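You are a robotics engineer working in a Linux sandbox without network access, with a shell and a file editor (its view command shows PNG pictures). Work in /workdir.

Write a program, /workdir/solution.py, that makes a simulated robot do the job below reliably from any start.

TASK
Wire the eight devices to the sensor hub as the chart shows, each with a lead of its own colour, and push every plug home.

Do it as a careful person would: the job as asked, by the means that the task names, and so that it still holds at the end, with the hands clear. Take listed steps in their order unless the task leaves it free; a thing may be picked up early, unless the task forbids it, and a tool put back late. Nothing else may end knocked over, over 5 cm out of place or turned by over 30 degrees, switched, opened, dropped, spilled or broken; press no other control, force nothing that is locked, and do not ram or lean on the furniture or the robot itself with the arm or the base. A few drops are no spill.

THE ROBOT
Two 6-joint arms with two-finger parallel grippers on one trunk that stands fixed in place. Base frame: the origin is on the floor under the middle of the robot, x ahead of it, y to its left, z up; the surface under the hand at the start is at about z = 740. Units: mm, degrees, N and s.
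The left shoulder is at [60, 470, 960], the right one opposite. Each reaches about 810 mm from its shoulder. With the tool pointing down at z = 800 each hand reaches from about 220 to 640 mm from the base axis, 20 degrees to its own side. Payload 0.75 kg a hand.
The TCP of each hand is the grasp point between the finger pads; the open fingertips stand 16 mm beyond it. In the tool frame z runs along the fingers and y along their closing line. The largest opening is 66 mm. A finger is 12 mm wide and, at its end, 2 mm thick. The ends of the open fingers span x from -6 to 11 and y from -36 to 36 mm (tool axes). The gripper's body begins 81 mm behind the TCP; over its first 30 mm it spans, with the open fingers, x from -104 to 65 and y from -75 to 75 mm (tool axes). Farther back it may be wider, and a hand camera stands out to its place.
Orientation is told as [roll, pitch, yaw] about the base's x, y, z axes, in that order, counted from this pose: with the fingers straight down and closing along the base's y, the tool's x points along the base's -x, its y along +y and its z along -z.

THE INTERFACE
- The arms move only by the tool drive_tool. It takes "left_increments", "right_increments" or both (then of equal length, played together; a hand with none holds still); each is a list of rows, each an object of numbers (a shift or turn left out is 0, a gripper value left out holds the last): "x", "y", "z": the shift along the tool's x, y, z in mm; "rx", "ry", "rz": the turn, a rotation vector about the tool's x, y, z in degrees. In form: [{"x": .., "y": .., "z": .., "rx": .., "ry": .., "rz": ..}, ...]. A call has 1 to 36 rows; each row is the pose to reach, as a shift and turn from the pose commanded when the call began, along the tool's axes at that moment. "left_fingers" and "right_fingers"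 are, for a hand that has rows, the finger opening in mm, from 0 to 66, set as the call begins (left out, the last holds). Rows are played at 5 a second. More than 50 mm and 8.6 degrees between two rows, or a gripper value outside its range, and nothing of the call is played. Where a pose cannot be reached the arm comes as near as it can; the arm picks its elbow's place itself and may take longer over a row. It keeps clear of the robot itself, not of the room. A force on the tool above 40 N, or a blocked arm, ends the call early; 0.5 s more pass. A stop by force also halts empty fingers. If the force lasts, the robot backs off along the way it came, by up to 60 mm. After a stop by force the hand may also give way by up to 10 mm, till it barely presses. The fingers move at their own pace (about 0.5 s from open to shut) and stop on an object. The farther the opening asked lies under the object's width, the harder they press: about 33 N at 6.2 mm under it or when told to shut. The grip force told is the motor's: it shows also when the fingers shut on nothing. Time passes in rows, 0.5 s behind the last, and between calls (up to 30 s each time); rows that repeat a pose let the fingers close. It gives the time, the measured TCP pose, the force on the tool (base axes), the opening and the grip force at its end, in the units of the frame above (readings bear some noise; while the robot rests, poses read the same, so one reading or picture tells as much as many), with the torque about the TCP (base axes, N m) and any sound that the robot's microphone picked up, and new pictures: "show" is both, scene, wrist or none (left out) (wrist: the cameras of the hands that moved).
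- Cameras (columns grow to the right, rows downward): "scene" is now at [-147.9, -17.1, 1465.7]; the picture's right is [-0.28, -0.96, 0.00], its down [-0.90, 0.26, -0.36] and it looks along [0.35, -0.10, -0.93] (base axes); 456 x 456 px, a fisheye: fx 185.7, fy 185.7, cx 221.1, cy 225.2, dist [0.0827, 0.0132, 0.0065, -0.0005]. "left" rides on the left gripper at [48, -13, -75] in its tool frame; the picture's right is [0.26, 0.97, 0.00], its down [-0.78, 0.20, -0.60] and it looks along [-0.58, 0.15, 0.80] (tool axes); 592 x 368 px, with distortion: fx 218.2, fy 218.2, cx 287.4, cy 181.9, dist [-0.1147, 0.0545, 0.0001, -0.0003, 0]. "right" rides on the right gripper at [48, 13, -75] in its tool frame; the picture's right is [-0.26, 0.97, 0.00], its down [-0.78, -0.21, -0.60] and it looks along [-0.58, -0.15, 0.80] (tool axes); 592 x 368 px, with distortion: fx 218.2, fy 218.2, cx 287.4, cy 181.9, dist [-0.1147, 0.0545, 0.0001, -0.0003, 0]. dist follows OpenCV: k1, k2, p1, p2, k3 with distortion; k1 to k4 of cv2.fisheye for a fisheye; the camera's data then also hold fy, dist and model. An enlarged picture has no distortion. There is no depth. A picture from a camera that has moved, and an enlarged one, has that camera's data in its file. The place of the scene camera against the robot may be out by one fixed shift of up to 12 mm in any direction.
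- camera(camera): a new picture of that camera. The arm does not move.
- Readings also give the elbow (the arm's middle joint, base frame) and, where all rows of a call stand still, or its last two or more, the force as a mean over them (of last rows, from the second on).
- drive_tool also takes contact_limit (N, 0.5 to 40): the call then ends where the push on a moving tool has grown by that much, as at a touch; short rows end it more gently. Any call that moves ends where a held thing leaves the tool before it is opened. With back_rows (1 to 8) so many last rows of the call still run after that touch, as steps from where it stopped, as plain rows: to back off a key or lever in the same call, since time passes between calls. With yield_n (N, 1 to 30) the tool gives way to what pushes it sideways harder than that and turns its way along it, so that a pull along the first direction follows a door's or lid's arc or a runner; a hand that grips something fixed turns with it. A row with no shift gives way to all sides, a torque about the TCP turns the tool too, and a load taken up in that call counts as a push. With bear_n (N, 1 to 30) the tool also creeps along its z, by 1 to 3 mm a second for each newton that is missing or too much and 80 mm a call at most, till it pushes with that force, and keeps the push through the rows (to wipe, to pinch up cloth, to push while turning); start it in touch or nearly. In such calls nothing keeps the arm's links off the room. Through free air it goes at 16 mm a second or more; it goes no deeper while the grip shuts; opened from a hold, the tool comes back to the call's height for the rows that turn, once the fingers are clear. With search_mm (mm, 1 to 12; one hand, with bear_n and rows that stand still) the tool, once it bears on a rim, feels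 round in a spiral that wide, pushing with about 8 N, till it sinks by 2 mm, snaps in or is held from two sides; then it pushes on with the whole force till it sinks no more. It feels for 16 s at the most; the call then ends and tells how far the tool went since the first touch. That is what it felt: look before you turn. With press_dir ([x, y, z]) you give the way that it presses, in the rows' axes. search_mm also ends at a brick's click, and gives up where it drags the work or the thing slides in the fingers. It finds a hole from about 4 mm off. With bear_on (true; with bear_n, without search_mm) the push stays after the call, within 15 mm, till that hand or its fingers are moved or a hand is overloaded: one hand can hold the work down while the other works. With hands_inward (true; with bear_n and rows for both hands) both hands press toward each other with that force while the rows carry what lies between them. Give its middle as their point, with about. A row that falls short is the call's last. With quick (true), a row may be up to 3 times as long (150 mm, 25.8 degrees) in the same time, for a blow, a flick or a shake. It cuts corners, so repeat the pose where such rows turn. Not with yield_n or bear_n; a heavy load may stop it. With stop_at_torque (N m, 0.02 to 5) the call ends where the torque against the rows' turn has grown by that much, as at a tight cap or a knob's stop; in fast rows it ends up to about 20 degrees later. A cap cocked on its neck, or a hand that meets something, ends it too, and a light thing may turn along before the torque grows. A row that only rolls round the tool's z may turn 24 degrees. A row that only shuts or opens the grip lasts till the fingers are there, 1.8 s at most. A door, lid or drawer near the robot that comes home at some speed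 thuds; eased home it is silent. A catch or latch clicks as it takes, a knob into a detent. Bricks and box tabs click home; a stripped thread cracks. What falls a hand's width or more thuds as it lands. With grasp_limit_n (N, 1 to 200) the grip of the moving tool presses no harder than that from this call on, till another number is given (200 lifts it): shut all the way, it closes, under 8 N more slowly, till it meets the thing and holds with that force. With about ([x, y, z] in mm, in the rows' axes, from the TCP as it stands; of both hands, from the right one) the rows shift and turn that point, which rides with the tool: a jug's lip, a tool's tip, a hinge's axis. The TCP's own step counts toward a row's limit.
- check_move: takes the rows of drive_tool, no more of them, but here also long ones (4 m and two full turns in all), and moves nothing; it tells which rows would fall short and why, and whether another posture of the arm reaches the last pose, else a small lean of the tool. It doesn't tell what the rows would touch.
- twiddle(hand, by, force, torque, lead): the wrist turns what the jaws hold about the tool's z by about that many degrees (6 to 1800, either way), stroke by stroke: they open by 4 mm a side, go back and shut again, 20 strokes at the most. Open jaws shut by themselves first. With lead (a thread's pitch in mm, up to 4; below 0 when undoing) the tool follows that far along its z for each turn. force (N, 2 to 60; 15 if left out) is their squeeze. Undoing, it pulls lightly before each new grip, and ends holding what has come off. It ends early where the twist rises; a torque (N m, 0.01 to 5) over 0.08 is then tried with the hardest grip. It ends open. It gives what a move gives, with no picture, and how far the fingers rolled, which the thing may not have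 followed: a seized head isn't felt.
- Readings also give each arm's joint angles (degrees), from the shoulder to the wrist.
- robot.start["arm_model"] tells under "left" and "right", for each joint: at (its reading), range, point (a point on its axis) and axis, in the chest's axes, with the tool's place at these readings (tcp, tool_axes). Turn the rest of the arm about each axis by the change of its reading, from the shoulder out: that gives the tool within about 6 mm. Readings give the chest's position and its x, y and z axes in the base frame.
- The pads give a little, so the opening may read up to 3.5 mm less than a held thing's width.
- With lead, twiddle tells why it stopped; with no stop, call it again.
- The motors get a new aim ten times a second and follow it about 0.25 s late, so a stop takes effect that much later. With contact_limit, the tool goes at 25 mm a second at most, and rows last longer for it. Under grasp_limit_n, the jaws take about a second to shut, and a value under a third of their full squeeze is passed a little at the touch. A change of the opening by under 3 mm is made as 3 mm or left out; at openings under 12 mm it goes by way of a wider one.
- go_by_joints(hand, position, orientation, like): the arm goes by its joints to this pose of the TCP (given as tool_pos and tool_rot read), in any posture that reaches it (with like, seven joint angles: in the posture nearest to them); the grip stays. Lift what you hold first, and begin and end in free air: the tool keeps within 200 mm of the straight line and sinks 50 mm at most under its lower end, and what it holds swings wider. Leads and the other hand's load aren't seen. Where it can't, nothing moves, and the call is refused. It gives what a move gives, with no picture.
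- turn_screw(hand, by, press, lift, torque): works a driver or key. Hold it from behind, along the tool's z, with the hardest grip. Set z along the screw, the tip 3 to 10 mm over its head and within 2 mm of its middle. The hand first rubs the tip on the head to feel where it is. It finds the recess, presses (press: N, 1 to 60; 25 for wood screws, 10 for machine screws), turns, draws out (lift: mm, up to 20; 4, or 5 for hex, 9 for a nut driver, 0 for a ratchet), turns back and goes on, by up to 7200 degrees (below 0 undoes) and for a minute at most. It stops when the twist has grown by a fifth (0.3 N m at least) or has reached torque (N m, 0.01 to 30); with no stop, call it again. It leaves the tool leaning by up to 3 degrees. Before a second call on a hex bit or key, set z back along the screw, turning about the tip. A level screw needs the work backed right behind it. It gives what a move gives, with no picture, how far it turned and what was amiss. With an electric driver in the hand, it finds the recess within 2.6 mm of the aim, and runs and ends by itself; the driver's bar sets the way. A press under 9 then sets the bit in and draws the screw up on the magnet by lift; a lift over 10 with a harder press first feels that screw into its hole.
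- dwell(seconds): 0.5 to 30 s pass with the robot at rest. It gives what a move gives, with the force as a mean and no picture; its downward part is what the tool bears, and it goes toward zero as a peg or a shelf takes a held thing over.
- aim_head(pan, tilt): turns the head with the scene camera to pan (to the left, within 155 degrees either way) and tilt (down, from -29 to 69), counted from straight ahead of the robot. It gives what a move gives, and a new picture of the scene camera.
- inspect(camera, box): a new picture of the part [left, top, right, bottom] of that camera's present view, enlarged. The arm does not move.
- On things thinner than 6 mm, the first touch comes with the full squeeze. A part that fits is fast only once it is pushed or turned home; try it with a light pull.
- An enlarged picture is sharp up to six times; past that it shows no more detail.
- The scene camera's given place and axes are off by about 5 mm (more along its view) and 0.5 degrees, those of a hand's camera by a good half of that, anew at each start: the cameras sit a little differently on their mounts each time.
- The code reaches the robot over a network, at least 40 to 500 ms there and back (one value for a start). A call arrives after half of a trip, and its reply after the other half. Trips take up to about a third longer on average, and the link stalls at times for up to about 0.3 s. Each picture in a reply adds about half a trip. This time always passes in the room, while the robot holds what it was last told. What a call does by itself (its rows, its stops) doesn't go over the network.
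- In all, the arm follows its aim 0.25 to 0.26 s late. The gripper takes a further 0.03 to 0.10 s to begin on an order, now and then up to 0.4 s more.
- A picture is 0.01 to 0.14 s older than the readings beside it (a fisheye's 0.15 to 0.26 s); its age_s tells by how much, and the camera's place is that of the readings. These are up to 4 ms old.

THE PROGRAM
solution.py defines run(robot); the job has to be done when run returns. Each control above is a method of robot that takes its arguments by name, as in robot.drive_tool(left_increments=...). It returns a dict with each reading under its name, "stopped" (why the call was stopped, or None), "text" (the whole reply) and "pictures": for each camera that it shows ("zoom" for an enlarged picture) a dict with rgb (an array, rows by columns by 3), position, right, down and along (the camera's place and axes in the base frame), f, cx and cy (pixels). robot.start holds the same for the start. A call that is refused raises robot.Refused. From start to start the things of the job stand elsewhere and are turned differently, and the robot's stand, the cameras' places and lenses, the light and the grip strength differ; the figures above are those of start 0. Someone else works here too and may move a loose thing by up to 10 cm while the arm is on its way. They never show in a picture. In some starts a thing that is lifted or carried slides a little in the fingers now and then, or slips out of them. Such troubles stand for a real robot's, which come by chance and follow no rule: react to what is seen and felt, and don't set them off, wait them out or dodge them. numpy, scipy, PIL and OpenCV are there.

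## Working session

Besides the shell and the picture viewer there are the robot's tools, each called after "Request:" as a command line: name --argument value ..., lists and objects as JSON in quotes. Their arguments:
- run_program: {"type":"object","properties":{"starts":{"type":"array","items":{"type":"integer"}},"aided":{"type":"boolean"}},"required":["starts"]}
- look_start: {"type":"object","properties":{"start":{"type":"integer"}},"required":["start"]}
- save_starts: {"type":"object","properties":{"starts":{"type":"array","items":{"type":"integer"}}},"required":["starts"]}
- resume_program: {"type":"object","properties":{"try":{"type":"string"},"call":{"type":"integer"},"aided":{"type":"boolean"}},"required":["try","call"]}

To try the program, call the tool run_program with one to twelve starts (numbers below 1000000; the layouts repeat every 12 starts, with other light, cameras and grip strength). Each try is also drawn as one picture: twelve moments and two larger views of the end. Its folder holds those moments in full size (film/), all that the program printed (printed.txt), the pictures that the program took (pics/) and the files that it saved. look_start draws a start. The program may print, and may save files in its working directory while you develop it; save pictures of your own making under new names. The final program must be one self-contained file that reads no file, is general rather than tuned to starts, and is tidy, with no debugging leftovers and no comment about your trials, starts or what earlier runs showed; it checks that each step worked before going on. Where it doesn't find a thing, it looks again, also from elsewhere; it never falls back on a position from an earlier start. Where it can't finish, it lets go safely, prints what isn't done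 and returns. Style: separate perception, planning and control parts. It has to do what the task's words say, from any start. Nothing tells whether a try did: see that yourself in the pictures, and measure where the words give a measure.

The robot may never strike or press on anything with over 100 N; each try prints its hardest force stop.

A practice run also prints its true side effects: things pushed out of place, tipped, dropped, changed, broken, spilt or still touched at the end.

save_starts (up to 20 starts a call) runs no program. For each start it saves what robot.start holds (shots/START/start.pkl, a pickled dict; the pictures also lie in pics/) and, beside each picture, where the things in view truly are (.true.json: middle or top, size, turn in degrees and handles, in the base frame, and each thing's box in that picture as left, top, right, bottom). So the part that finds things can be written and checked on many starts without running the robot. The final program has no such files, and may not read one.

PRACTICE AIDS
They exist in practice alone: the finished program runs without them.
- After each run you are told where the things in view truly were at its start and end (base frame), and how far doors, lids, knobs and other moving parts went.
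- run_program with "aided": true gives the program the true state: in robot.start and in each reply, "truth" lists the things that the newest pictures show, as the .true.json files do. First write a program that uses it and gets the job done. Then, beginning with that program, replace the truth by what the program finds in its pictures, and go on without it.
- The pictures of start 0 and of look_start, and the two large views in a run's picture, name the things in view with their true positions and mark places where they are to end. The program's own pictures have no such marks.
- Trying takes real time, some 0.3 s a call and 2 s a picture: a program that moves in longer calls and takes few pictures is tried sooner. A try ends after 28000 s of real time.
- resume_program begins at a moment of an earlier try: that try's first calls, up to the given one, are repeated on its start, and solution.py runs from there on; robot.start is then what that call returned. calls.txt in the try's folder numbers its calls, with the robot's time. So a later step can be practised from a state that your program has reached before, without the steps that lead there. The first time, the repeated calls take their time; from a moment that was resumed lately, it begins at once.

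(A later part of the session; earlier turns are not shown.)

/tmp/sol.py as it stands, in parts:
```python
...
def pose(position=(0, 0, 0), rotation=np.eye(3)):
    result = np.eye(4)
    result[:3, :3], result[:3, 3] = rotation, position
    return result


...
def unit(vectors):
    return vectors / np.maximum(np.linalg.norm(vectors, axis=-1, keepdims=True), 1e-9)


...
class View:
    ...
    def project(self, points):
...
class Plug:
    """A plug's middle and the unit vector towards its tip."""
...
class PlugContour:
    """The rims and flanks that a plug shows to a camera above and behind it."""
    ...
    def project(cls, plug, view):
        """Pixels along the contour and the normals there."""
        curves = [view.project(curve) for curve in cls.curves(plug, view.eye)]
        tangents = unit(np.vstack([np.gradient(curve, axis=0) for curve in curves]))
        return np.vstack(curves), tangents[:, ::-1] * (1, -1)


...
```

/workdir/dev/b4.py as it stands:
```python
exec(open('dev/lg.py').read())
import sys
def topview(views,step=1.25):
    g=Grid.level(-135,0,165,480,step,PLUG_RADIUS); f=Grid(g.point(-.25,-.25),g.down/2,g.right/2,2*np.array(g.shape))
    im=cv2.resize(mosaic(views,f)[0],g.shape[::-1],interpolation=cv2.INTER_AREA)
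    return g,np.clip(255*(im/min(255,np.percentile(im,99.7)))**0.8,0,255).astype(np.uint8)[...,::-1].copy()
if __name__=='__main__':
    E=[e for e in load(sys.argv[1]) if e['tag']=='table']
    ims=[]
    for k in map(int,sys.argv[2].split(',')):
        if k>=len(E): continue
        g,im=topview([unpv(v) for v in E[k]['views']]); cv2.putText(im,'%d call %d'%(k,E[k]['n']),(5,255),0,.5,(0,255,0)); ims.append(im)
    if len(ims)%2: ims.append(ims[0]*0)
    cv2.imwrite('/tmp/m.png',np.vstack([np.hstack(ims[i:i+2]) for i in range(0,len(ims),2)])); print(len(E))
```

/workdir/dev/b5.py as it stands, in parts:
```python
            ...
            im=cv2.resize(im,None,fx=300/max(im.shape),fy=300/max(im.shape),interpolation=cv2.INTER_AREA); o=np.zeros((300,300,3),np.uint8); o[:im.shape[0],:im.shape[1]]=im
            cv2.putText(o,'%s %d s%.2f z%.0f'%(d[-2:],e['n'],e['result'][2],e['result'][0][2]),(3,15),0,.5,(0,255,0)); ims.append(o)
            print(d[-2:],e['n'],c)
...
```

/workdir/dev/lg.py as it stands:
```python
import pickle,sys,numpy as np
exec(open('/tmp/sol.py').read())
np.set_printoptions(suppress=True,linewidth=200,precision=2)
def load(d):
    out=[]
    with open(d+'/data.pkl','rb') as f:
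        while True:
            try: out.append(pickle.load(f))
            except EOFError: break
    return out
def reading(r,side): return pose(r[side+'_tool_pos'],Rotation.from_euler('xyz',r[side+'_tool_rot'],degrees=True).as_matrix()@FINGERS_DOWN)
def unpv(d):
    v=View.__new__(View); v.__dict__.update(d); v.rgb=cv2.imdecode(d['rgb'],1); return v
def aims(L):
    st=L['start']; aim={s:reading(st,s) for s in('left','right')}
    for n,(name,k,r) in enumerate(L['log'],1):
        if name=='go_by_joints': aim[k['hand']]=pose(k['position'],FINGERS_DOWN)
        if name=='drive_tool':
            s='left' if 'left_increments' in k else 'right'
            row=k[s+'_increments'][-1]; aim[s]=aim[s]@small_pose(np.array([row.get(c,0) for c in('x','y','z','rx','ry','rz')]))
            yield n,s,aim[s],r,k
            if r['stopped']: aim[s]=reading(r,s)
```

```bash
cd /workdir && cat > dev/st.sh <<'EOF'
#!/bin/bash
# st.sh run start: steps and troubles
grep -E "STEP|TROUBLE|pop|CLOSER|Traceback" runs/$1_start$2/out.txt | sed -E 's/the commanded pose.*//; s/\(stopped in //; s/the force on the tool passed its limit at/F/; s/\(the readings.*//' | cut -c1-150
EOF
chmod +x dev/st.sh; dev/st.sh 018 32; grep -B7 "TROUBLE" runs/018_start32/out.txt | grep -E "press|STEP|!|TROUB" | cut -c1-140 | head -60
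```

```text
48 68s STEP 2 left (-78,300,7 h-21 s0.83) -> (-90,340,7 h-10 s1.00) spot 0 lean 10 roll 0/0 hazard 0.0 cost 0.0
64 94s STEP 2 left (-86,262,7 h-21 s0.85) -> (-90,304,7 h-0 s1.00) spot 0 lean 10 roll 0/0 hazard 0.0 cost 0.0
80 121s STEP 7 right (-45,-264,7 h1 s0.76) -> (-90,-344,7 h-21 s1.00) spot 0 lean 26 roll 0/0 hazard 0.0 cost 0.8
96 147s STEP 7 right (-48,-216,7 h0 s0.84) -> (-90,-304,7 h-29 s1.00) spot 0 lean 26 roll 0/0 hazard 0.0 cost 0.8
112 173s STEP 3 left (-134,191,7 h-12 s0.80) -> (-130,272,7 h11 s1.00) spot 0 lean 10 roll 0/0 hazard 0.0 cost 0.0
128 200s STEP 3 left (-147,137,7 h-19 s0.82) -> (-120,236,7 h8 s1.00) spot -9 lean 10 roll 0/0 hazard 0.0 cost 1.0
144 227s STEP 6 right (-57,-118,7 h11 s0.85) -> (-80,-272,7 h-33 s1.00) spot 0 lean 18 roll 0/0 hazard 0.0 cost 0.1
160 254s STEP 6 right (-57,-82,7 h19 s0.80) -> (-80,-236,7 h-31 s1.00) spot 0 lean 18 roll 0/0 hazard 0.0 cost 0.1
176 282s STEP 4 left (-46,92,7 h-40 s0.84) -> 195.0 spot 0 lean 25 roll 0/0 hazard 0.0 cost 0.0
199 319s STEP 4 left (-129,36,7 h-52 s0.75) -> 126.0 spot 0 lean 25 roll 0/-8 hazard 0.0 cost 0.1
222 358s STEP 5 right (-150,-46,7 h-11 s0.80) -> -195.0 spot 0 lean 25 roll 0/0 hazard 0.0 cost 0.0
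245 396s STEP 5 right (-100,-1,7 h51 s0.81) -> 54.0 spot 0 lean 25 roll 0/35 hazard 0.0 cost 2.4
270 437s STEP 6 right (-80,-236,7 h-30 s0.89) -> -126.0 spot 0 lean 25 roll 0/0 hazard 0.0 cost 0.0
292 472s STEP 6 right (-78,-272,7 h-30 s0.91) -> -265.0 spot 0 lean 25 roll 0/0 hazard 0.0 cost 0.0
316 509s STEP 3 left (-118,248,7 h20 s0.82) -> (-80,252,7 h16 s1.00) spot 11 lean 10 roll 0/0 hazard 0.0 cost 1.1
332 535s STEP 3 left (-81,252,7 h20 s0.89) -> -18.0 spot 0 lean 28 roll 0/-35 hazard 0.0 cost 4.1
356 575s STEP 3 left (-110,268,7 h60 s0.85) -> 265.0 spot 0 lean 25 roll 0/0 hazard 0.0 cost 0.0
379 613s STEP 7 right (-86,-304,7 h-29 s0.84) -> -54.0 spot 0 lean 25 roll 0/8 hazard 0.0 cost 0.1
403 651s STEP 7 right (-80,-316,7 h-49 s0.82) -> -335.0 spot 0 lean 25 roll 0/0 hazard 0.0 cost 0.0
426 687s STEP 2 left (-82,316,7 h1 s0.76) -> (-100,304,7 h-1 s1.00) spot -44 lean 10 roll 0/0 hazard 0.0 cost 2.2
442 714s STEP 2 left (-99,316,7 h9 s0.72) -> 18.0 spot 0 lean 28 roll 0/-29 hazard 2.6 cost 4.7
467 755s STEP 2 left (-105,294,7 h50 s0.85) -> 335.0 spot 0 lean 25 roll 0/0 hazard 0.0 cost 0.0
490 791s STEP 1 left (-96,389,7 h-19 s0.86) -> 90.0 spot 0 lean 16 roll 0/-23 hazard 0.0 cost 1.9
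512 827s STEP 1 left (-56,374,7 h60 s0.89) -> 405.0 spot 0 lean 19 roll -8/0 hazard 0.1 cost 2.3
537 865s STEP 8 right (-74,-392,7 h1 s0.81) -> -90.0 spot 0 lean 16 roll 0/8 hazard 0.0 cost 1.1
560 902s STEP 8 right (-52,-397,7 h-60 s0.90) -> -405.0 spot 0 lean 22 roll 0/0 hazard 0.0 cost 0.1
564 912s TROUBLE the right arm was stopped row 2 (right hand): F 48 N 
572 920s STEP 8 right (-52,-397,7 h-60 s0.90) -> -405.0 spot 0 lean 22 roll 0/0 hazard 2.0 cost 2.1
576 930s TROUBLE the right arm was stopped row 2 (right hand): F 40 N 
584 938s STEP 8 right (-52,-397,7 h-60 s0.89) -> (-110,-412,7 h-35 s1.00) spot -9 lean 10 roll 0/0 hazard 0.0 cost 1.0
588 948s TROUBLE the right arm was stopped row 2 (right hand): F 49 N 
596 956s STEP 8 right (-52,-397,7 h-60 s0.90) -> (-110,-412,7 h-35 s1.00) spot 11 lean 18 roll 0/0 hazard 0.0 cost 1.2
599 966s TROUBLE the right arm was stopped row 3 (right hand): F 41 N 
607 973s STEP 8 right (-52,-397,7 h-60 s0.89) -> (-110,-412,7 h-35 s1.00) spot -22 lean 10 roll 0/0 hazard 0.0 cost 1.6
611 983s TROUBLE the right arm was stopped row 2 (right hand): F 56 N 
619 990s STEP 8 right (-52,-397,7 h-60 s0.89) -> -405.0 spot 0 lean 22 roll 0/0 hazard 4.0 cost 4.1
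623 1001s TROUBLE the right arm was stopped row 2 (right hand): F 55 N 
631 1009s STEP 8 right (-52,-397,7 h-60 s0.90) -> (-110,-412,7 h-35 s1.00) spot -9 lean 10 roll 0/0 hazard 2.0 cost 3.0
635 1019s TROUBLE the right arm was stopped row 2 (right hand): F 47 N 
643 1027s STEP 8 right (-52,-397,7 h-60 s0.89) -> (-110,-412,7 h-35 s1.00) spot 11 lean 18 roll 0/0 hazard 2.0 cost 3.2
647 1037s TROUBLE the right arm was stopped row 2 (right hand): F 66 N 
655 1044s STEP 8 right (-52,-397,7 h-60 s0.90) -> (-110,-412,7 h-35 s1.00) spot -22 lean 10 roll 0/0 hazard 2.0 cost 3.6
659 1056s TROUBLE the right arm was stopped row 2 (right hand): F 51 N 
667 1063s STEP 8 right (-52,-397,7 h-60 s0.89) -> (-110,-412,7 h-35 s1.00) spot -44 lean 0 roll 8/0 hazard 0.0 cost 4.5
683 1088s STEP 8 right (-141,-424,7 h-80 s0.86) -> -405.0 spot 0 lean 22 roll 0/0 hazard 0.0 cost 0.1
560 902s STEP 8 right (-52,-397,7 h-60 s0.90) -> -405.0 spot 0 lean 22 roll 0/0 hazard 0.0 cost 0.1
564 912s    ! [] stopped in row 2 (right hand): the force on the tool passed its limit at 48 N (the readings are from after the stop); the c
564 912s TROUBLE the right arm was stopped (stopped in row 2 (right hand): the force on the tool passed its limit at 48 N (the readings are 
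572 920s STEP 8 right (-52,-397,7 h-60 s0.90) -> -405.0 spot 0 lean 22 roll 0/0 hazard 2.0 cost 2.1
576 930s    ! [] stopped in row 2 (right hand): the force on the tool passed its limit at 40 N (the readings are from after the stop); the c
576 930s TROUBLE the right arm was stopped (stopped in row 2 (right hand): the force on the tool passed its limit at 40 N (the readings are 
584 938s STEP 8 right (-52,-397,7 h-60 s0.89) -> (-110,-412,7 h-35 s1.00) spot -9 lean 10 roll 0/0 hazard 0.0 cost 1.0
588 948s    ! [] stopped in row 2 (right hand): the force on the tool passed its limit at 49 N (the readings are from after the stop); the c
588 948s TROUBLE the right arm was stopped (stopped in row 2 (right hand): the force on the tool passed its limit at 49 N (the readings are 
596 956s STEP 8 right (-52,-397,7 h-60 s0.90) -> (-110,-412,7 h-35 s1.00) spot 11 lean 18 roll 0/0 hazard 0.0 cost 1.2
599 966s    ! [] stopped in row 3 (right hand): the force on the tool passed its limit at 41 N (the readings are from after the stop); the c
599 966s TROUBLE the right arm was stopped (stopped in row 3 (right hand): the force on the tool passed its limit at 41 N (the readings are 
607 973s STEP 8 right (-52,-397,7 h-60 s0.89) -> (-110,-412,7 h-35 s1.00) spot -22 lean 10 roll 0/0 hazard 0.0 cost 1.6
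611 983s    ! [] stopped in row 2 (right hand): the force on the tool passed its limit at 56 N (the readings are from after the stop); the c
611 983s TROUBLE the right arm was stopped (stopped in row 2 (right hand): the force on the tool passed its limit at 56 N (the readings are 
619 990s STEP 8 right (-52,-397,7 h-60 s0.89) -> -405.0 spot 0 lean 22 roll 0/0 hazard 4.0 cost 4.1
623 1001s    ! [] stopped in row 2 (right hand): the force on the tool passed its limit at 55 N (the readings are from after the stop); the 
623 1001s TROUBLE the right arm was stopped (stopped in row 2 (right hand): the force on the tool passed its limit at 55 N (the readings are
631 1009s STEP 8 right (-52,-397,7 h-60 s0.90) -> (-110,-412,7 h-35 s1.00) spot -9 lean 10 roll 0/0 hazard 2.0 cost 3.0
635 1019s    ! [] stopped in row 2 (right hand): the force on the tool passed its limit at 47 N (the readings are from after the stop); the 
635 1019s TROUBLE the right arm was stopped (stopped in row 2 (right hand): the force on the tool passed its limit at 47 N (the readings are
643 1027s STEP 8 right (-52,-397,7 h-60 s0.89) -> (-110,-412,7 h-35 s1.00) spot 11 lean 18 roll 0/0 hazard 2.0 cost 3.2
647 1037s    ! [] stopped in row 2 (right hand): the force on the tool passed its limit at 66 N (the readings are from after the stop); the 
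647 1037s TROUBLE the right arm was stopped (stopped in row 2 (right hand): the force on the tool passed its limit at 66 N (the readings are
655 1044s STEP 8 right (-52,-397,7 h-60 s0.90) -> (-110,-412,7 h-35 s1.00) spot -22 lean 10 roll 0/0 hazard 2.0 cost 3.6
659 1056s    ! [] stopped in row 2 (right hand): the force on the tool passed its limit at 51 N (the readings are from after the stop); the 
659 1056s TROUBLE the right arm was stopped (stopped in row 2 (right hand): the force on the tool passed its limit at 51 N (the readings are
```

```bash
cd /workdir && dev/st.sh 018 33
```

```text
48 64s STEP 1 left (-150,359,7 h-9 s0.81) -> (-130,372,7 h-8 s1.00) spot 0 lean 10 roll 0/0 hazard 0.0 cost 0.0
64 86s STEP 2 left (-129,270,7 h-40 s0.79) -> (-90,336,7 h-17 s1.00) spot 0 lean 10 roll 0/0 hazard 1.6 cost 1.6
80 111s STEP 2 left (-141,248,7 h-30 s0.83) -> (-110,304,7 h-17 s1.00) spot 0 lean 10 roll 0/0 hazard 0.0 cost 0.0
96 135s STEP 2 left (-96,282,7 h-28 s0.76) -> (-80,340,7 h-14 s1.00) spot 11 lean 10 roll 0/0 hazard 0.0 cost 1.1
105 154s TROUBLE the left arm was stopped row 2 (left hand): F 49 N 
116 166s STEP 1 left (-130,392,7 h-10 s0.77) -> (-150,412,7 h0 s1.00) spot -44 lean 10 roll 0/0 hazard 0.0 cost 2.3
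132 189s STEP 2 left (-90,281,7 h-38 s0.76) -> (-80,336,7 h-13 s1.00) spot -9 lean 10 roll 0/0 hazard 0.0 cost 1.0
148 214s STEP 7 right (-141,-283,7 h9 s0.78) -> (-80,-336,7 h-7 s1.00) spot 0 lean 10 roll 0/0 hazard 0.0 cost 0.0
164 239s STEP 7 right (-105,-244,7 h22 s0.84) -> (-90,-304,7 h7 s1.00) spot 0 lean 10 roll 0/0 hazard 0.0 cost 0.0
180 263s STEP 3 left (-135,179,7 h19 s0.82) -> (-120,272,7 h35 s1.00) spot -72 lean 10 roll 0/0 hazard 0.0 cost 2.8
196 289s STEP 3 left (-93,150,7 h-20 s0.90) -> (-80,272,7 h23 s1.00) spot 0 lean 10 roll 0/0 hazard 0.0 cost 0.0
212 315s STEP 1 left (-128,370,7 h2 s0.80) -> (-80,384,7 h7 s1.00) spot 0 lean 10 roll 0/0 hazard 0.3 cost 0.3
228 340s STEP 2 left (-34,326,7 h-13 s0.73) -> (-90,340,7 h-7 s1.00) spot -22 lean 18 roll 0/0 hazard 0.0 cost 1.7
244 366s STEP 6 right (-72,-206,7 h1 s0.81) -> (-90,-272,7 h-14 s1.00) spot 0 lean 10 roll 0/0 hazard 0.0 cost 0.0
249 379s TROUBLE the fingers landed on something
256 385s STEP 6 right (-75,-205,7 h9 s0.85) -> (-90,-272,7 h-14 s1.00) spot -9 lean 10 roll 0/0 hazard 0.0 cost 1.0
261 397s TROUBLE the fingers landed on something
268 403s STEP 6 right (-68,-206,7 h9 s0.86) -> (-90,-272,7 h-13 s1.00) spot 11 lean 18 roll 0/0 hazard 0.0 cost 1.2
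273 415s TROUBLE the fingers landed on something
280 421s STEP 6 right (-60,-208,7 h10 s0.88) -> (-90,-272,7 h-10 s1.00) spot 0 lean 18 roll 0/0 hazard 2.0 cost 2.1
285 432s TROUBLE the fingers landed on something
292 439s STEP 4 left (-28,116,7 h-42 s0.80) -> 195.0 spot 0 lean 32 roll 0/0 hazard 0.0 cost 1.0
315 475s STEP 4 left (-84,96,7 h-42 s0.75) -> 126.0 spot 0 lean 25 roll 0/-8 hazard 0.0 cost 0.1
339 512s STEP 5 right (-78,-88,7 h22 s0.75) -> -195.0 spot 0 lean 25 roll 0/0 hazard 0.0 cost 0.0
344 524s TROUBLE the fingers landed on something
351 531s STEP 5 right (-72,-86,7 h22 s0.78) -> -195.0 spot 0 lean 25 roll 0/0 hazard 0.0 cost 0.0
356 544s TROUBLE the fingers landed on something
363 551s STEP 7 left (-134,170,7 h-29 s0.52) -> (-200,-36,7 h-35 s1.00) spot 0 lean 18 roll 0/0 hazard 0.0 cost 0.1
365 560s TROUBLE a plug is not where it was seen
372 566s STEP 5 right (-64,-82,7 h22 s0.81) -> -195.0 spot 0 lean 25 roll 0/0 hazard 0.0 cost 0.0
377 579s TROUBLE the fingers landed on something
384 586s STEP 5 right (-57,-79,7 h22 s0.80) -> -195.0 spot 0 lean 25 roll 0/0 hazard 0.0 cost 0.0
389 598s TROUBLE the fingers landed on something
396 605s STEP 3 left (-240,322,7 h120 s0.81) -> (-80,276,7 h35 s1.00) spot 0 lean 0 roll 0/0 hazard 0.0 cost 0.6
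412 634s STEP 7 left (-122,137,7 h-10 s0.53) -> (-250,-72,7 h-35 s1.00) spot 0 lean 26 roll 0/0 hazard 0.0 cost 0.8
414 643s TROUBLE a plug is not where it was seen
421 650s STEP 3 left (-87,275,7 h51 s0.90) -> -18.0 spot 0 lean 28 roll 0/-35 hazard 2.0 cost 5.9
442 684s STEP 3 left (-135,288,7 h70 s0.87) -> 265.0 spot 0 lean 25 roll 0/0 hazard 0.0 cost 0.0
474 731s STEP 7 right (-195,-481,7 h2 s0.80) -> -335.0 spot 0 lean 19 roll 8/0 hazard 0.0 cost 2.9
476 739s TROUBLE a plug is not where it was seen
483 745s STEP 7 right (-118,130,7 h-0 s0.52) -> (-90,-340,7 h-35 s1.00) spot -44 lean 34 roll 8/0 hazard 8.0 cost 18.9
488 758s TROUBLE the fingers landed on something
495 765s STEP 7 left (-124,130,7 h-0 s0.52) -> (-240,-72,7 h-35 s1.00) spot 0 lean 26 roll 0/0 hazard 0.0 cost 0.8
497 773s TROUBLE a plug is not where it was seen
504 780s STEP 7 left (-93,128,7 h0 s0.54) -> (-240,-72,7 h-35 s1.00) spot 0 lean 26 roll 0/0 hazard 0.0 cost 0.8
506 788s TROUBLE a plug is not where it was seen
513 794s STEP 7 left (-93,128,7 h1 s0.46) -> (-230,-64,7 h-35 s1.00) spot -9 lean 18 roll 0/0 hazard 0.0 cost 1.1
519 807s TROUBLE the fingers missed a plug
526 814s STEP 5 right (-92,-24,7 h32 s0.78) -> (-90,-176,7 h-10 s1.00) spot 0 lean 18 roll 0/0 hazard 0.0 cost 0.1
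531 826s TROUBLE the fingers landed on something
538 833s STEP 5 right (-90,-24,7 h39 s0.67) -> (-90,-176,7 h-10 s1.00) spot -9 lean 10 roll 0/0 hazard 0.0 cost 1.0
543 845s TROUBLE the fingers landed on something
550 852s STEP 5 right (-90,-24,7 h37 s0.62) -> (-80,-176,7 h-10 s1.00) spot -22 lean 10 roll 0/0 hazard 0.0 cost 1.6
555 864s TROUBLE the fingers landed on something
562 870s STEP 5 right (-87,-26,7 h33 s0.63) -> (-80,-176,7 h-10 s1.00) spot 0 lean 18 roll 0/0 hazard 2.0 cost 2.1
567 882s TROUBLE the fingers landed on something
574 889s STEP 2 left (-94,419,7 h21 s0.64) -> 18.0 spot 0 lean 28 roll 0/-29 hazard 4.0 cost 6.0
605 934s STEP 2 left (-56,362,7 h60 s0.84) -> 335.0 spot 0 lean 25 roll 0/0 hazard 0.0 cost 0.0
628 969s STEP 8 right (-48,-388,7 h-21 s0.84) -> -90.0 spot 0 lean 25 roll 0/0 hazard 0.0 cost 0.0
633 980s TROUBLE the fingers landed on something
640 986s STEP 8 right (-38,-391,7 h-21 s0.84) -> -90.0 spot 0 lean 28 roll 0/0 hazard 0.0 cost 0.2
645 998s TROUBLE the fingers landed on something
652 1004s STEP 8 right (-28,-394,7 h-22 s0.78) -> -90.0 spot 0 lean 32 roll 0/0 hazard 2.0 cost 3.0
657 1015s TROUBLE the fingers landed on something
664 1021s STEP 8 right (-38,-416,7 h-29 s0.89) -> -90.0 spot 0 lean 28 roll 0/0 hazard 0.0 cost 0.2
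687 1056s STEP 8 right (-110,-372,7 h-59 s0.84) -> -405.0 spot 0 lean 22 roll 0/0 hazard 0.0 cost 0.1
711 1091s STEP 5 right (-69,-13,7 h32 s0.61) -> (-90,-252,7 h-35 s1.00) spot -55 lean 10 roll 0/0 hazard 0.0 cost 2.5
```

```bash
cd /workdir && awk '$1>=244 && $1<=286' runs/018_start33/out.txt | grep -v leads | cut -c1-160 | head -50; grep calibrated runs/018_start33/out.txt | cut -c1-260;  awk '$1>=560 && $1<=566' runs/018_start32/out.txt | cut -c1-160;  awk '$1>=596 && $1<=600' runs/018_start32/out.txt | cut -c1-160; awk '$1>=96 && $1<=106' runs/018_start33/out.txt | cut -c1-160
```

```text
244 366s STEP 6 right (-72,-206,7 h1 s0.81) -> (-90,-272,7 h-14 s1.00) spot 0 lean 10 roll 0/0 hazard 0.0 cost 0.0
245 375s     move [ -85.34 -206.74   74.61] miss [ 3.94 -2.8   1.15] F [-8.  -4.9  2.8] trim [-0.07 -0.58 -0.39] j4 45
246 375s   fit [-0.35  3.56 -0.42] [-0.37  5.52 -0.1 ] z 7.0 score 0.84
247 377s     move [ -79.05 -203.71   37.19] miss [-0.51  1.03 -0.77] F [-8.4 -4.8  2.5] trim [ 0.02 -0.49 -0.43] j4 40
248 378s     move [ -76.98 -203.48   25.37] miss [-2.17  0.33 -1.15] F [-8.5 -4.8  5.4] trim [ 0.02 -0.49 -0.43] j4 39
249 379s     move [ -75.6  -203.32   17.49] miss [-4.49 -0.05 -7.73] F [-10.8  -6.3  14.6] trim [ 0.02 -0.49 -0.43] j4 38
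249 379s TROUBLE the fingers landed on something
252 383s     move [ -83.09 -204.8    94.41] miss [-2.89  1.15 -0.61] F [ 8.1  5.8 -4.3] trim [ 0.02 -0.49 -0.43] j4 46
256 385s STEP 6 right (-75,-205,7 h9 s0.85) -> (-90,-272,7 h-14 s1.00) spot -9 lean 10 roll 0/0 hazard 0.0 cost 1.0
257 393s     move [ -97.07 -208.47   74.61] miss [ 0.68 -0.72  0.4 ] F [-7.6 -4.2  2.4] trim [-0.06 -0.52 -0.45] j4 43
258 393s   fit [ 3.2   1.82 -0.22] [ 0.14 -0.92 -0.26] z 7.2 score 0.77
259 395s     move [ -87.39 -205.37   37.19] miss [-2.3   0.37 -0.13] F [-6.1 -4.3  3.3] trim [ 0.07 -0.63 -0.22] j4 38
260 396s     move [ -85.32 -205.08   25.37] miss [-0.66  1.37 -1.31] F [-8.3 -5.3  5.4] trim [ 0.07 -0.63 -0.22] j4 38
261 397s     move [ -83.95 -204.89   17.49] miss [-3.5   0.33 -7.9 ] F [-10.3  -5.8  14.7] trim [ 0.07 -0.63 -0.22] j4 37
261 397s TROUBLE the fingers landed on something
264 401s     move [ -91.94 -207.48   94.69] miss [ 1.75  0.48 -0.7 ] F [ 8.5  5.3 -3.8] trim [ 0.07 -0.63 -0.22] j4 45
268 403s STEP 6 right (-68,-206,7 h9 s0.86) -> (-90,-272,7 h-13 s1.00) spot 11 lean 18 roll 0/0 hazard 0.0 cost 1.2
269 411s     move [ -79.3  -208.42   73.47] miss [ 2.25 -0.45  0.85] F [-7.7 -4.2  2.8] trim [-0.07 -0.59 -0.41] j4 33
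270 411s   fit [ 1.7   1.84 -0.25] [ 0.07 -0.45 -0.02] z 7.2 score 0.75
271 413s     move [ -66.01 -204.69   37.33] miss [-0.18  0.9   0.22] F [-7.3 -4.4  3.3] trim [ 0.01 -0.59 -0.44] j4 30
272 414s     move [ -62.34 -204.12   25.92] miss [ 0.17 -0.18 -1.16] F [-7.5 -5.3  5.9] trim [ 0.01 -0.59 -0.44] j4 29
273 415s     move [ -59.9  -203.75   18.31] miss [-3.1  -2.34 -8.07] F [-10.5  -5.5  14.2] trim [ 0.01 -0.59 -0.44] j4 28
273 415s TROUBLE the fingers landed on something
276 419s     move [ -78.18 -205.42   92.96] miss [ 0.92 -0.6  -1.34] F [ 8.4  5.7 -5.1] trim [ 0.01 -0.59 -0.44] j4 35
280 421s STEP 6 right (-60,-208,7 h10 s0.88) -> (-90,-272,7 h-10 s1.00) spot 0 lean 18 roll 0/0 hazard 2.0 cost 2.1
281 429s     move [ -82.59 -212.03   73.47] miss [-1.66 -1.63 -0.37] F [-7.  -4.6  0.8] trim [-0.04 -0.73 -0.16] j4 33
282 429s   fit [ 3.85  2.35 -0.01] [-0.08  0.43 -0.15] z 7.4 score 0.67
283 430s     move [ -67.17 -207.7    37.33] miss [ 0.91 -1.72  2.19] F [-7.9 -3.8  3. ] trim [-0.2  -0.98 -0.04] j4 29
284 431s     move [ -63.52 -207.02   25.92] miss [-1.26 -0.16 -1.49] F [-6.6 -3.3  5.5] trim [-0.2  -0.98 -0.04] j4 28
285 432s     move [ -61.09 -206.57   18.31] miss [-3.24 -1.25 -7.9 ] F [-11.6  -6.   15.2] trim [-0.2  -0.98 -0.04] j4 28
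285 432s TROUBLE the fingers landed on something
28 36s calibrated [12, 15, 8, 17, 21, 29, 14, 12] [-0.5  -0.78  0.04  3.11  2.35 -1.84  0.    0.26  0.15  0.32 -0.92  0.   -0.62  1.68  4.19 -0.15 -0.32 -0.13 -7.03  4.52  0.11 -0.39  0.07  0.25]
45 64s calibrated [12, 18, 11, 15, 21, 27, 16, 10] [ -0.12  -0.16  -0.22   1.16  -0.59   2.32   0.     0.21   0.1   -0.3    0.19  -0.    -0.19   1.77   2.44  -0.09   0.06   0.09 -17.17  -3.56  -0.46   0.15  -0.    -0.37]
560 902s leads 8:[-90] (-52,-397,7 h-60 s0.90)
560 902s STEP 8 right (-52,-397,7 h-60 s0.90) -> -405.0 spot 0 lean 22 roll 0/0 hazard 0.0 cost 0.1
561 910s     move [ -66.36 -372.99   72.36] miss [-0.27 -0.57 -0.73] F [2.4 1.3 4.3] trim [-0.07 -0.37 -0.39] j4 45
562 910s   fit [-1.45 -0.1  -0.42] [-1.42 -0.79  0.07] z 7.0 score 0.81
563 912s     move [ -60.36 -385.23   37.12] miss [ 1.75 -3.72 -8.7 ] F [-24.1  -2.7  18.9] trim [-0.46  0.19 -0.95] j4 42
564 912s    ! [] stopped in row 2 (right hand): the force on the tool passed its limit at 48 N (the readings are from after the stop); the commanded pose is now
564 912s TROUBLE the right arm was stopped (stopped in row 2 (right hand): the force on the tool passed its limit at 48 N (the readings are from after the stop)
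596 956s leads 8:[-90] (-52,-397,7 h-60 s0.90)
596 956s STEP 8 right (-52,-397,7 h-60 s0.90) -> (-110,-412,7 h-35 s1.00) spot 11 lean 18 roll 0/0 hazard 0.0 cost 1.2
597 964s     move [ -58.48 -386.65   73.47] miss [-0.94  0.26  4.46] F [2.3 0.8 3.5] trim [-0.15 -0.11 -0.43] j4 44
598 964s   fit [-1.65  0.03 -0.63] [-1.48 -0.83  0.01] z 6.8 score 0.80
599 966s    ! [] stopped in row 3 (right hand): the force on the tool passed its limit at 41 N (the readings are from after the stop); the commanded pose is now
599 966s TROUBLE the right arm was stopped (stopped in row 3 (right hand): the force on the tool passed its limit at 41 N (the readings are from after the stop)
96 135s leads 1:(-130,404,7 h-9 s0.86) (-124,372,7 h-1 s0.89) | 2:(-99,311,7 h-1 s0.66) (-96,282,7 h-28 s0.76) | 3:(-126,134,7 h19 s0.84) (-135,179,7 h19 s0.82)
96 135s STEP 2 left (-96,282,7 h-28 s0.76) -> (-80,340,7 h-14 s1.00) spot 11 lean 10 roll 0/0 hazard 0.0 cost 1.1
97 143s     move [-98.06 283.61  74.61] miss [-2.92  0.51  1.58] F [-2.4  1.3  2.6] trim [ 0.16 -0.29 -0.  ] j4 37
98 143s   fit [-1.25  0.28 -0.96] [-0.51 -0.93 -0.37] z 6.5 score 0.79
99 145s     move [-93.54 280.7   37.19] miss [-0.09 -1.33  0.64] F [-5.6  3.4  2.7] trim [ 0.26 -0.32 -0.05] j4 33
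100 146s     move [-91.72 279.68  25.37] miss [2.21 1.37 0.15] F [-6.6  4.   3.8] trim [ 0.26 -0.32 -0.05] j4 31
101 147s     move [-90.51 279.    17.49] miss [ 3.19  1.11 -0.53] F [-6.4  3.7  4.3] trim [ 0.26 -0.32 -0.05] j4 30
103 150s     move [-102.2   285.56   93.54] miss [ 5.92 -1.05  2.5 ] F [ 5.6 -2.1 -6.4] trim [ 0.26 -0.32 -0.05] j4 40
103 150s   width 14.0
104 153s     move [-74.52 338.62  29.31] miss [ 3.47  2.59 -1.57] F [-16.3   4.    9.3] trim [-0.08  0.02 -0.41] j4 30
105 154s    ! [] stopped in row 2 (left hand): the force on the tool passed its limit at 49 N (the readings are from after the stop); the commanded pose is now 
105 154s TROUBLE the left arm was stopped (stopped in row 2 (left hand): the force on the tool passed its limit at 49 N (the readings are from after the stop); 
```

```bash
cd /workdir && python dev/b4.py runs/018_start33 0,1,2,3,4,5,8,9,10,11
```

```text
45
```

View /tmp/m.png

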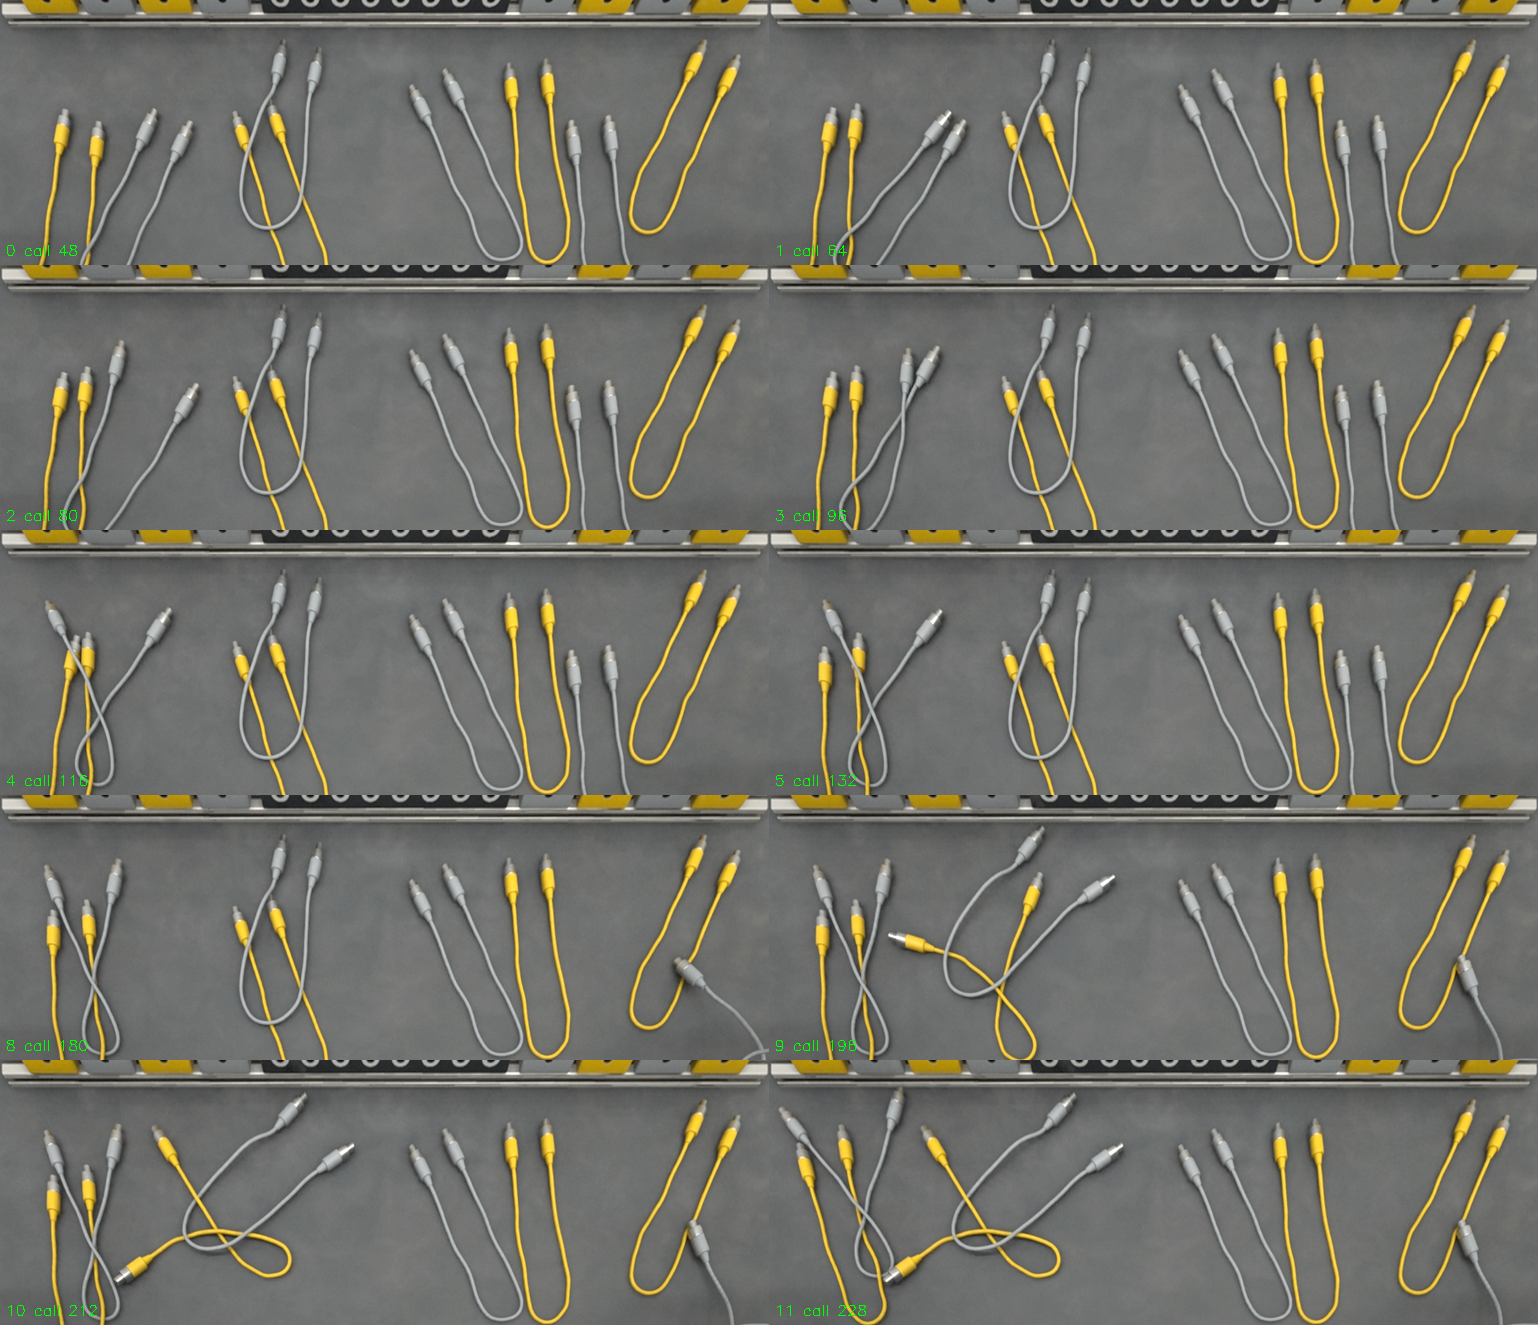

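```bash
cd /workdir && awk '$1>=148 && $1<=181' runs/018_start33/out.txt | cut -c1-250; ls runs/018_start32/film; cat > dev/c4.py <<'EOF'
exec(open('dev/lg.py').read())
import glob
for d in sorted(glob.glob('runs/018*')):
    E=load(d); L=E[-1]['log']; out={'left':[],'right':[]}; W={'left':[],'right':[]}
    for e in E:
        if e['tag']=='fit':
            name,k,r=L[e['n']-1]; s=k['camera']
            if e['reach']==3 and e['result'][2]>.6:
                side=np.cross(e['up'],e['guess'][1]); out[s].append((e['result'][0]-e['guess'][0])@unit(side))
            if e['reach']==7: W[s].append(L[e['n']-2][2][s+'_gripper_width'])
    print(d[-2:],*[f"{s} lat {np.round(out[s][:5],1)} open {np.percentile(W[s],[0,50,100])}" for s in out])
EOF
python dev/c4.py
```

```text
148 214s leads 1:(-142,414,7 h0 s0.86) (-128,370,7 h1 s0.80) | 2:(-84,414,7 h20 s0.78) (-76,338,7 h-11 s0.86) | 3:(-126,134,7 h19 s0.84) (-135,179,7 h19 s0.82) | 4:(-57,88,7 h-10 s0.83) (-46,132,7 h-10 s0.81) | 5:(-100,-44,7 h29 s0.75) (-78,-88,7 h22
148 214s STEP 7 right (-141,-283,7 h9 s0.78) -> (-80,-336,7 h-7 s1.00) spot 0 lean 10 roll 0/0 hazard 0.0 cost 0.0
149 222s     move [-154.17 -285.13   74.61] miss [6.79 1.99 6.31] F [-3.   0.8  3.7] trim [-0.14 -0.34 -0.55] j4 33
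150 222s   fit [-1.68  2.16 -0.25] [ 0.18 -1.22 -0.06] z 7.2 score 0.73
151 224s     move [-149.36 -281.77   37.19] miss [0.03 0.43 1.16] F [-6.1 -2.9  3. ] trim [-0.1  -0.49 -0.51] j4 27
152 225s     move [-147.29 -281.48   25.37] miss [-1.25 -0.32 -0.02] F [-6.1 -3.4  3.6] trim [-0.1  -0.49 -0.51] j4 26
153 226s     move [-145.92 -281.29   17.49] miss [-0.92 -1.08  0.93] F [-6.6 -3.   5.8] trim [-0.1  -0.49 -0.51] j4 25
155 229s     move [-158.24 -283.01   88.04] miss [-2.26  0.82  0.15] F [ 6.5  2.8 -5. ] trim [-0.1  -0.49 -0.51] j4 35
155 229s   width 13.5
156 232s     move [ -85.32 -335.38   29.31] miss [-0.42  2.73  1.03] F [-7.  -2.1  3.4] trim [ 0.17 -0.61 -0.48] j4 31
157 232s     move [ -83.25 -335.62   18.99] miss [0.12 1.35 1.03] F [-7.1 -3.4  2.7] trim [ 0.17 -0.61 -0.48] j4 29
160 237s     move [ -95.2  -335.76   87.16] miss [-0.53  0.33  1.  ] F [ 7.4  2.4 -4.6] trim [ 0.17 -0.61 -0.48] j4 39
164 239s leads 1:(-142,414,7 h0 s0.86) (-128,370,7 h1 s0.80) | 2:(-84,414,7 h20 s0.79) (-76,338,7 h-11 s0.86) | 3:(-126,134,7 h19 s0.84) (-135,179,7 h19 s0.82) | 4:(-57,88,7 h-10 s0.82) (-46,132,7 h-10 s0.81) | 5:(-98,-46,7 h22 s0.76) (-78,-88,7 h22 
164 239s STEP 7 right (-105,-244,7 h22 s0.84) -> (-90,-304,7 h7 s1.00) spot 0 lean 10 roll 0/0 hazard 0.0 cost 0.0
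165 247s     move [-117.41 -248.9    74.61] miss [-1.74 -1.63 -0.58] F [-7.8 -3.1  1.8] trim [ 0.11 -0.71 -0.22] j4 37
166 247s   fit [-2.09  2.38 -0.58] [-0.26  0.65  0.15] z 6.9 score 0.78
167 248s     move [-113.33 -244.18   37.19] miss [ 0.05  1.56 -1.5 ] F [-6.  -2.5  3. ] trim [ 0.24 -0.47 -0.39] j4 32
168 250s     move [-111.4  -243.39   25.37] miss [ 1.53 -1.93 -0.18] F [-6.1 -4.8  4.2] trim [ 0.24 -0.47 -0.39] j4 31
169 250s     move [-110.11 -242.86   17.49] miss [ 0.88 -1.75  0.46] F [-8.1 -3.9  3.4] trim [ 0.24 -0.47 -0.39] j4 30
171 254s     move [-121.63 -247.57   88.04] miss [-0.26 -2.82  0.02] F [ 8.4  4.5 -4.6] trim [ 0.24 -0.47 -0.39] j4 39
171 254s   width 13.3
172 256s     move [ -95.32 -304.63   29.31] miss [-1.98  0.14  0.14] F [-8.5 -4.3 11. ] trim [ 0.32 -0.61 -0.16] j4 30
173 257s     move [ -93.25 -304.39   18.99] miss [-4.73  3.8  -5.87] F [-10.6  -6.4  19.1] trim [ 0.32 -0.61 -0.16] j4 29
176 261s     move [ -99.96 -309.68   94.82] miss [ 0.41 -0.06  0.42] F [ 8.   3.2 -4.3] trim [ 0.32 -0.61 -0.16] j4 38
180 263s leads 1:(-142,414,7 h0 s0.86) (-128,370,7 h1 s0.80) | 2:(-84,414,7 h20 s0.79) (-76,338,7 h-11 s0.86) | 3:(-126,134,7 h19 s0.84) (-135,179,7 h19 s0.82) | 4:(-57,88,7 h-10 s0.83) (-46,132,7 h-10 s0.81) | 5:(-100,-44,7 h29 s0.76) (-78,-88,7 h22
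180 263s STEP 3 left (-135,179,7 h19 s0.82) -> (-120,272,7 h35 s1.00) spot -72 lean 10 roll 0/0 hazard 0.0 cost 2.8
181 271s     move [-214.88  150.39   73.11] miss [ 2.54 -1.86  1.72] F [ 0.2 -0.5  3.5] trim [-0.13 -0.26 -0.75] j4 48
00_0s.png
01_32s.png
02_76s.png
03_117s.png
04_182s.png
05_263s.png
06_368s.png
07_506s.png
08_698s.png
09_816s.png
10_964s.png
11_1125s.png
26 left lat [0.9 0.3 0.7 0.5 0.6] open [21.4 22.3 22.5] right lat [0.7 1.1 0.4 0.7 0.9] open [21.4 21.9 22.5]
27 left lat [ 0.1  0.3 -0.1  0.   0.4] open [21.6 22.2 22.5] right lat [ 0.2  0.9 -0.1  0.  -0.2] open [21.9 22.2 22.5]
28 left lat [2.2 1.7 1.9 1.9 1.9] open [21.4 22.5 22.5] right lat [0.6 1.4 0.5 0.6 0.9] open [21.4 22.3 22.5]
29 left lat [0.9 0.7 0.8 0.8] open [21.8 22.3 22.3] right lat [ 0.3 -0.4  0.1 -0.2  0.2] open [20.2 22.1 23.2]
30 left lat [ 0.4  0.6  0.  -0.8  0.3] open [21.8 22.4 22.9] right lat [ 0.2  1.2  0.6 -0.3  0.4] open [21.4 22.3 22.4]
31 left lat [0.9 0.9 1.  0.9 1. ] open [21.6 22.1 22.4] right lat [ 0.7  0.4  0.4  0.7 -0.1] open [21.6 22.4 22.4]
32 left lat [ 0.2  0.3  0.1  0.5 -0. ] open [21.6 22.2 22.4] right lat [0.4 1.3 0.4 0.4 0.4] open [21.6 22.4 22.4]
33 left lat [0.7 0.5 0.6 0.4 0.2] open [21.6 22.4 22.6] right lat [0.8 1.2] open [21.6 22.4 22.4]
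```

View /workdir/runs/018_start32/film.png

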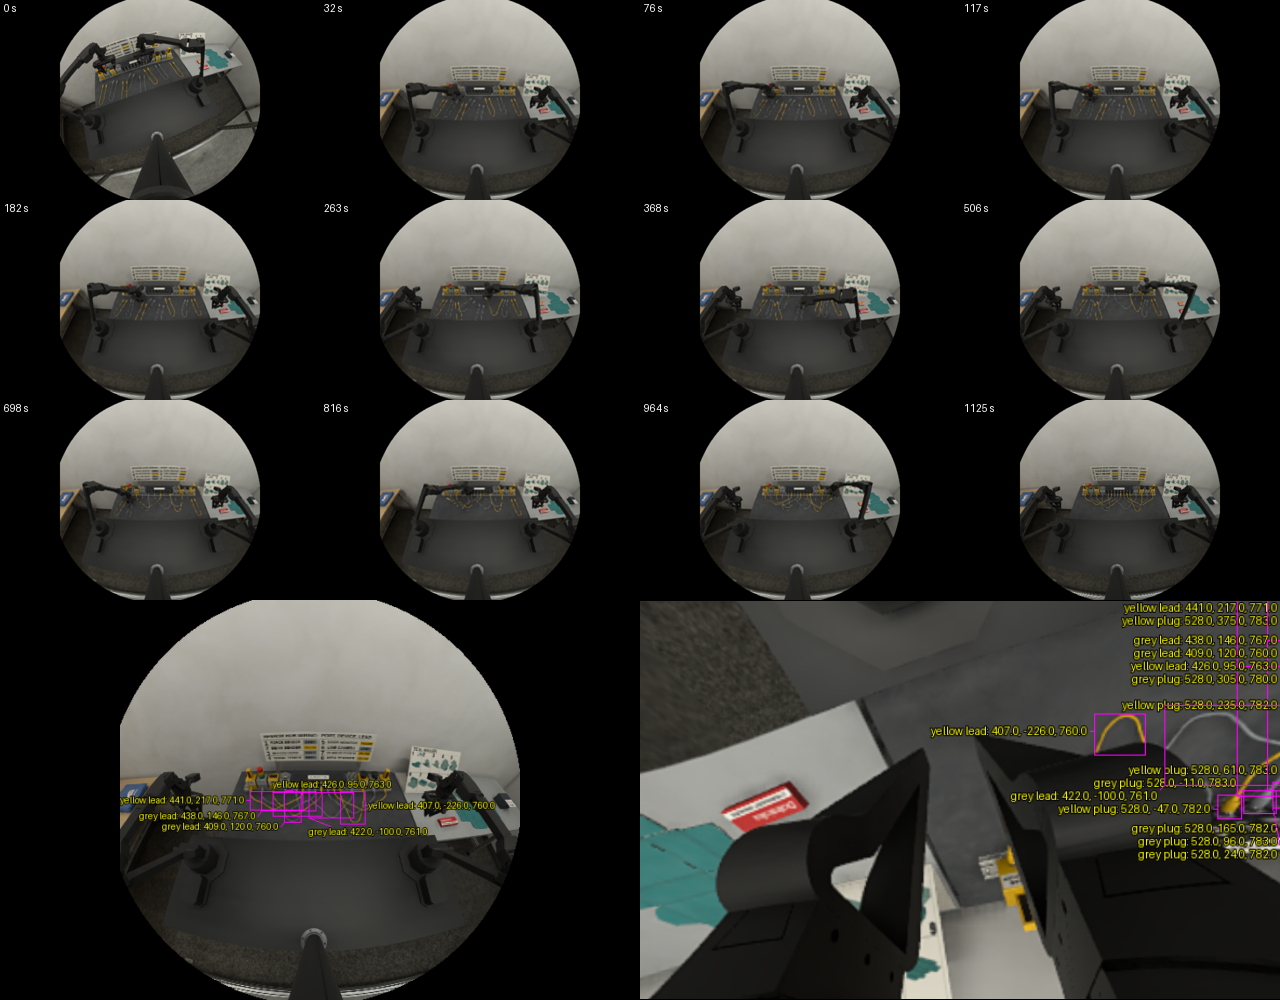

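```bash
cd /workdir && cat > dev/c5.py <<'EOF'
exec(open('dev/lg.py').read())
# c5.py dir n1,n2,...: the close views of the fits at these calls
E=load(sys.argv[1]); ims=[]
for n in map(int,sys.argv[2].split(',')):
    e=[e for e in E if e['tag']=='fit' and e['n']==n][-1]; v=unpv(e['view']); im=np.clip(255*(v.rgb[...,::-1]/255.)**.7,0,255).astype(np.uint8).copy()
    for p in PlugContour.project(Plug(*e['result'][:2]),v)[0][::2]: cv2.circle(im,(int(p[0]),int(p[1])),1,(0,0,255),-1)
    f=380/max(im.shape); im=cv2.resize(im,None,fx=f,fy=f,interpolation=cv2.INTER_AREA); o=np.zeros((380,380,3),np.uint8); o[:im.shape[0],:im.shape[1]]=im
    cv2.putText(o,'%d s%.2f z%.0f'%(n,e['result'][2],e['result'][0][2]),(3,15),0,.5,(0,255,0)); ims.append(o)
while len(ims)%4: ims.append(ims[0]*0)
cv2.imwrite('/tmp/m.png',np.vstack([np.hstack(ims[i:i+4]) for i in range(0,len(ims),4)]))
EOF
python dev/c5.py runs/018_start33 166,246,258,341; python - <<'EOF'
import cv2,numpy as np,glob
f=sorted(glob.glob('/workdir/runs/018_start33/film/*')); print(f)
m=cv2.imread('/tmp/m.png'); row=[]
for k in (4,5,6,7):
    im=cv2.imread(f[k]); h,w=im.shape[:2]; c=im[int(h*.33):int(h*.68),int(w*.55):int(w*.9)]; row.append((255*(cv2.resize(c,(380,380),interpolation=cv2.INTER_CUBIC)/255.)**.6).astype(np.uint8))
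cv2.imwrite('/tmp/m.png',np.vstack([m,np.hstack(row)]))
EOF
```

```text
['/workdir/runs/018_start33/film/00_0s.png', '/workdir/runs/018_start33/film/01_32s.png', '/workdir/runs/018_start33/film/02_71s.png', '/workdir/runs/018_start33/film/03_119s.png', '/workdir/runs/018_start33/film/04_173s.png', '/workdir/runs/018_start33/film/05_248s.png', '/workdir/runs/018_start33/film/06_395s.png', '/workdir/runs/018_start33/film/07_548s.png', '/workdir/runs/018_start33/film/08_721s.png', '/workdir/runs/018_start33/film/09_845s.png', '/workdir/runs/018_start33/film/10_994s.png', '/workdir/runs/018_start33/film/11_1119s.png']
```

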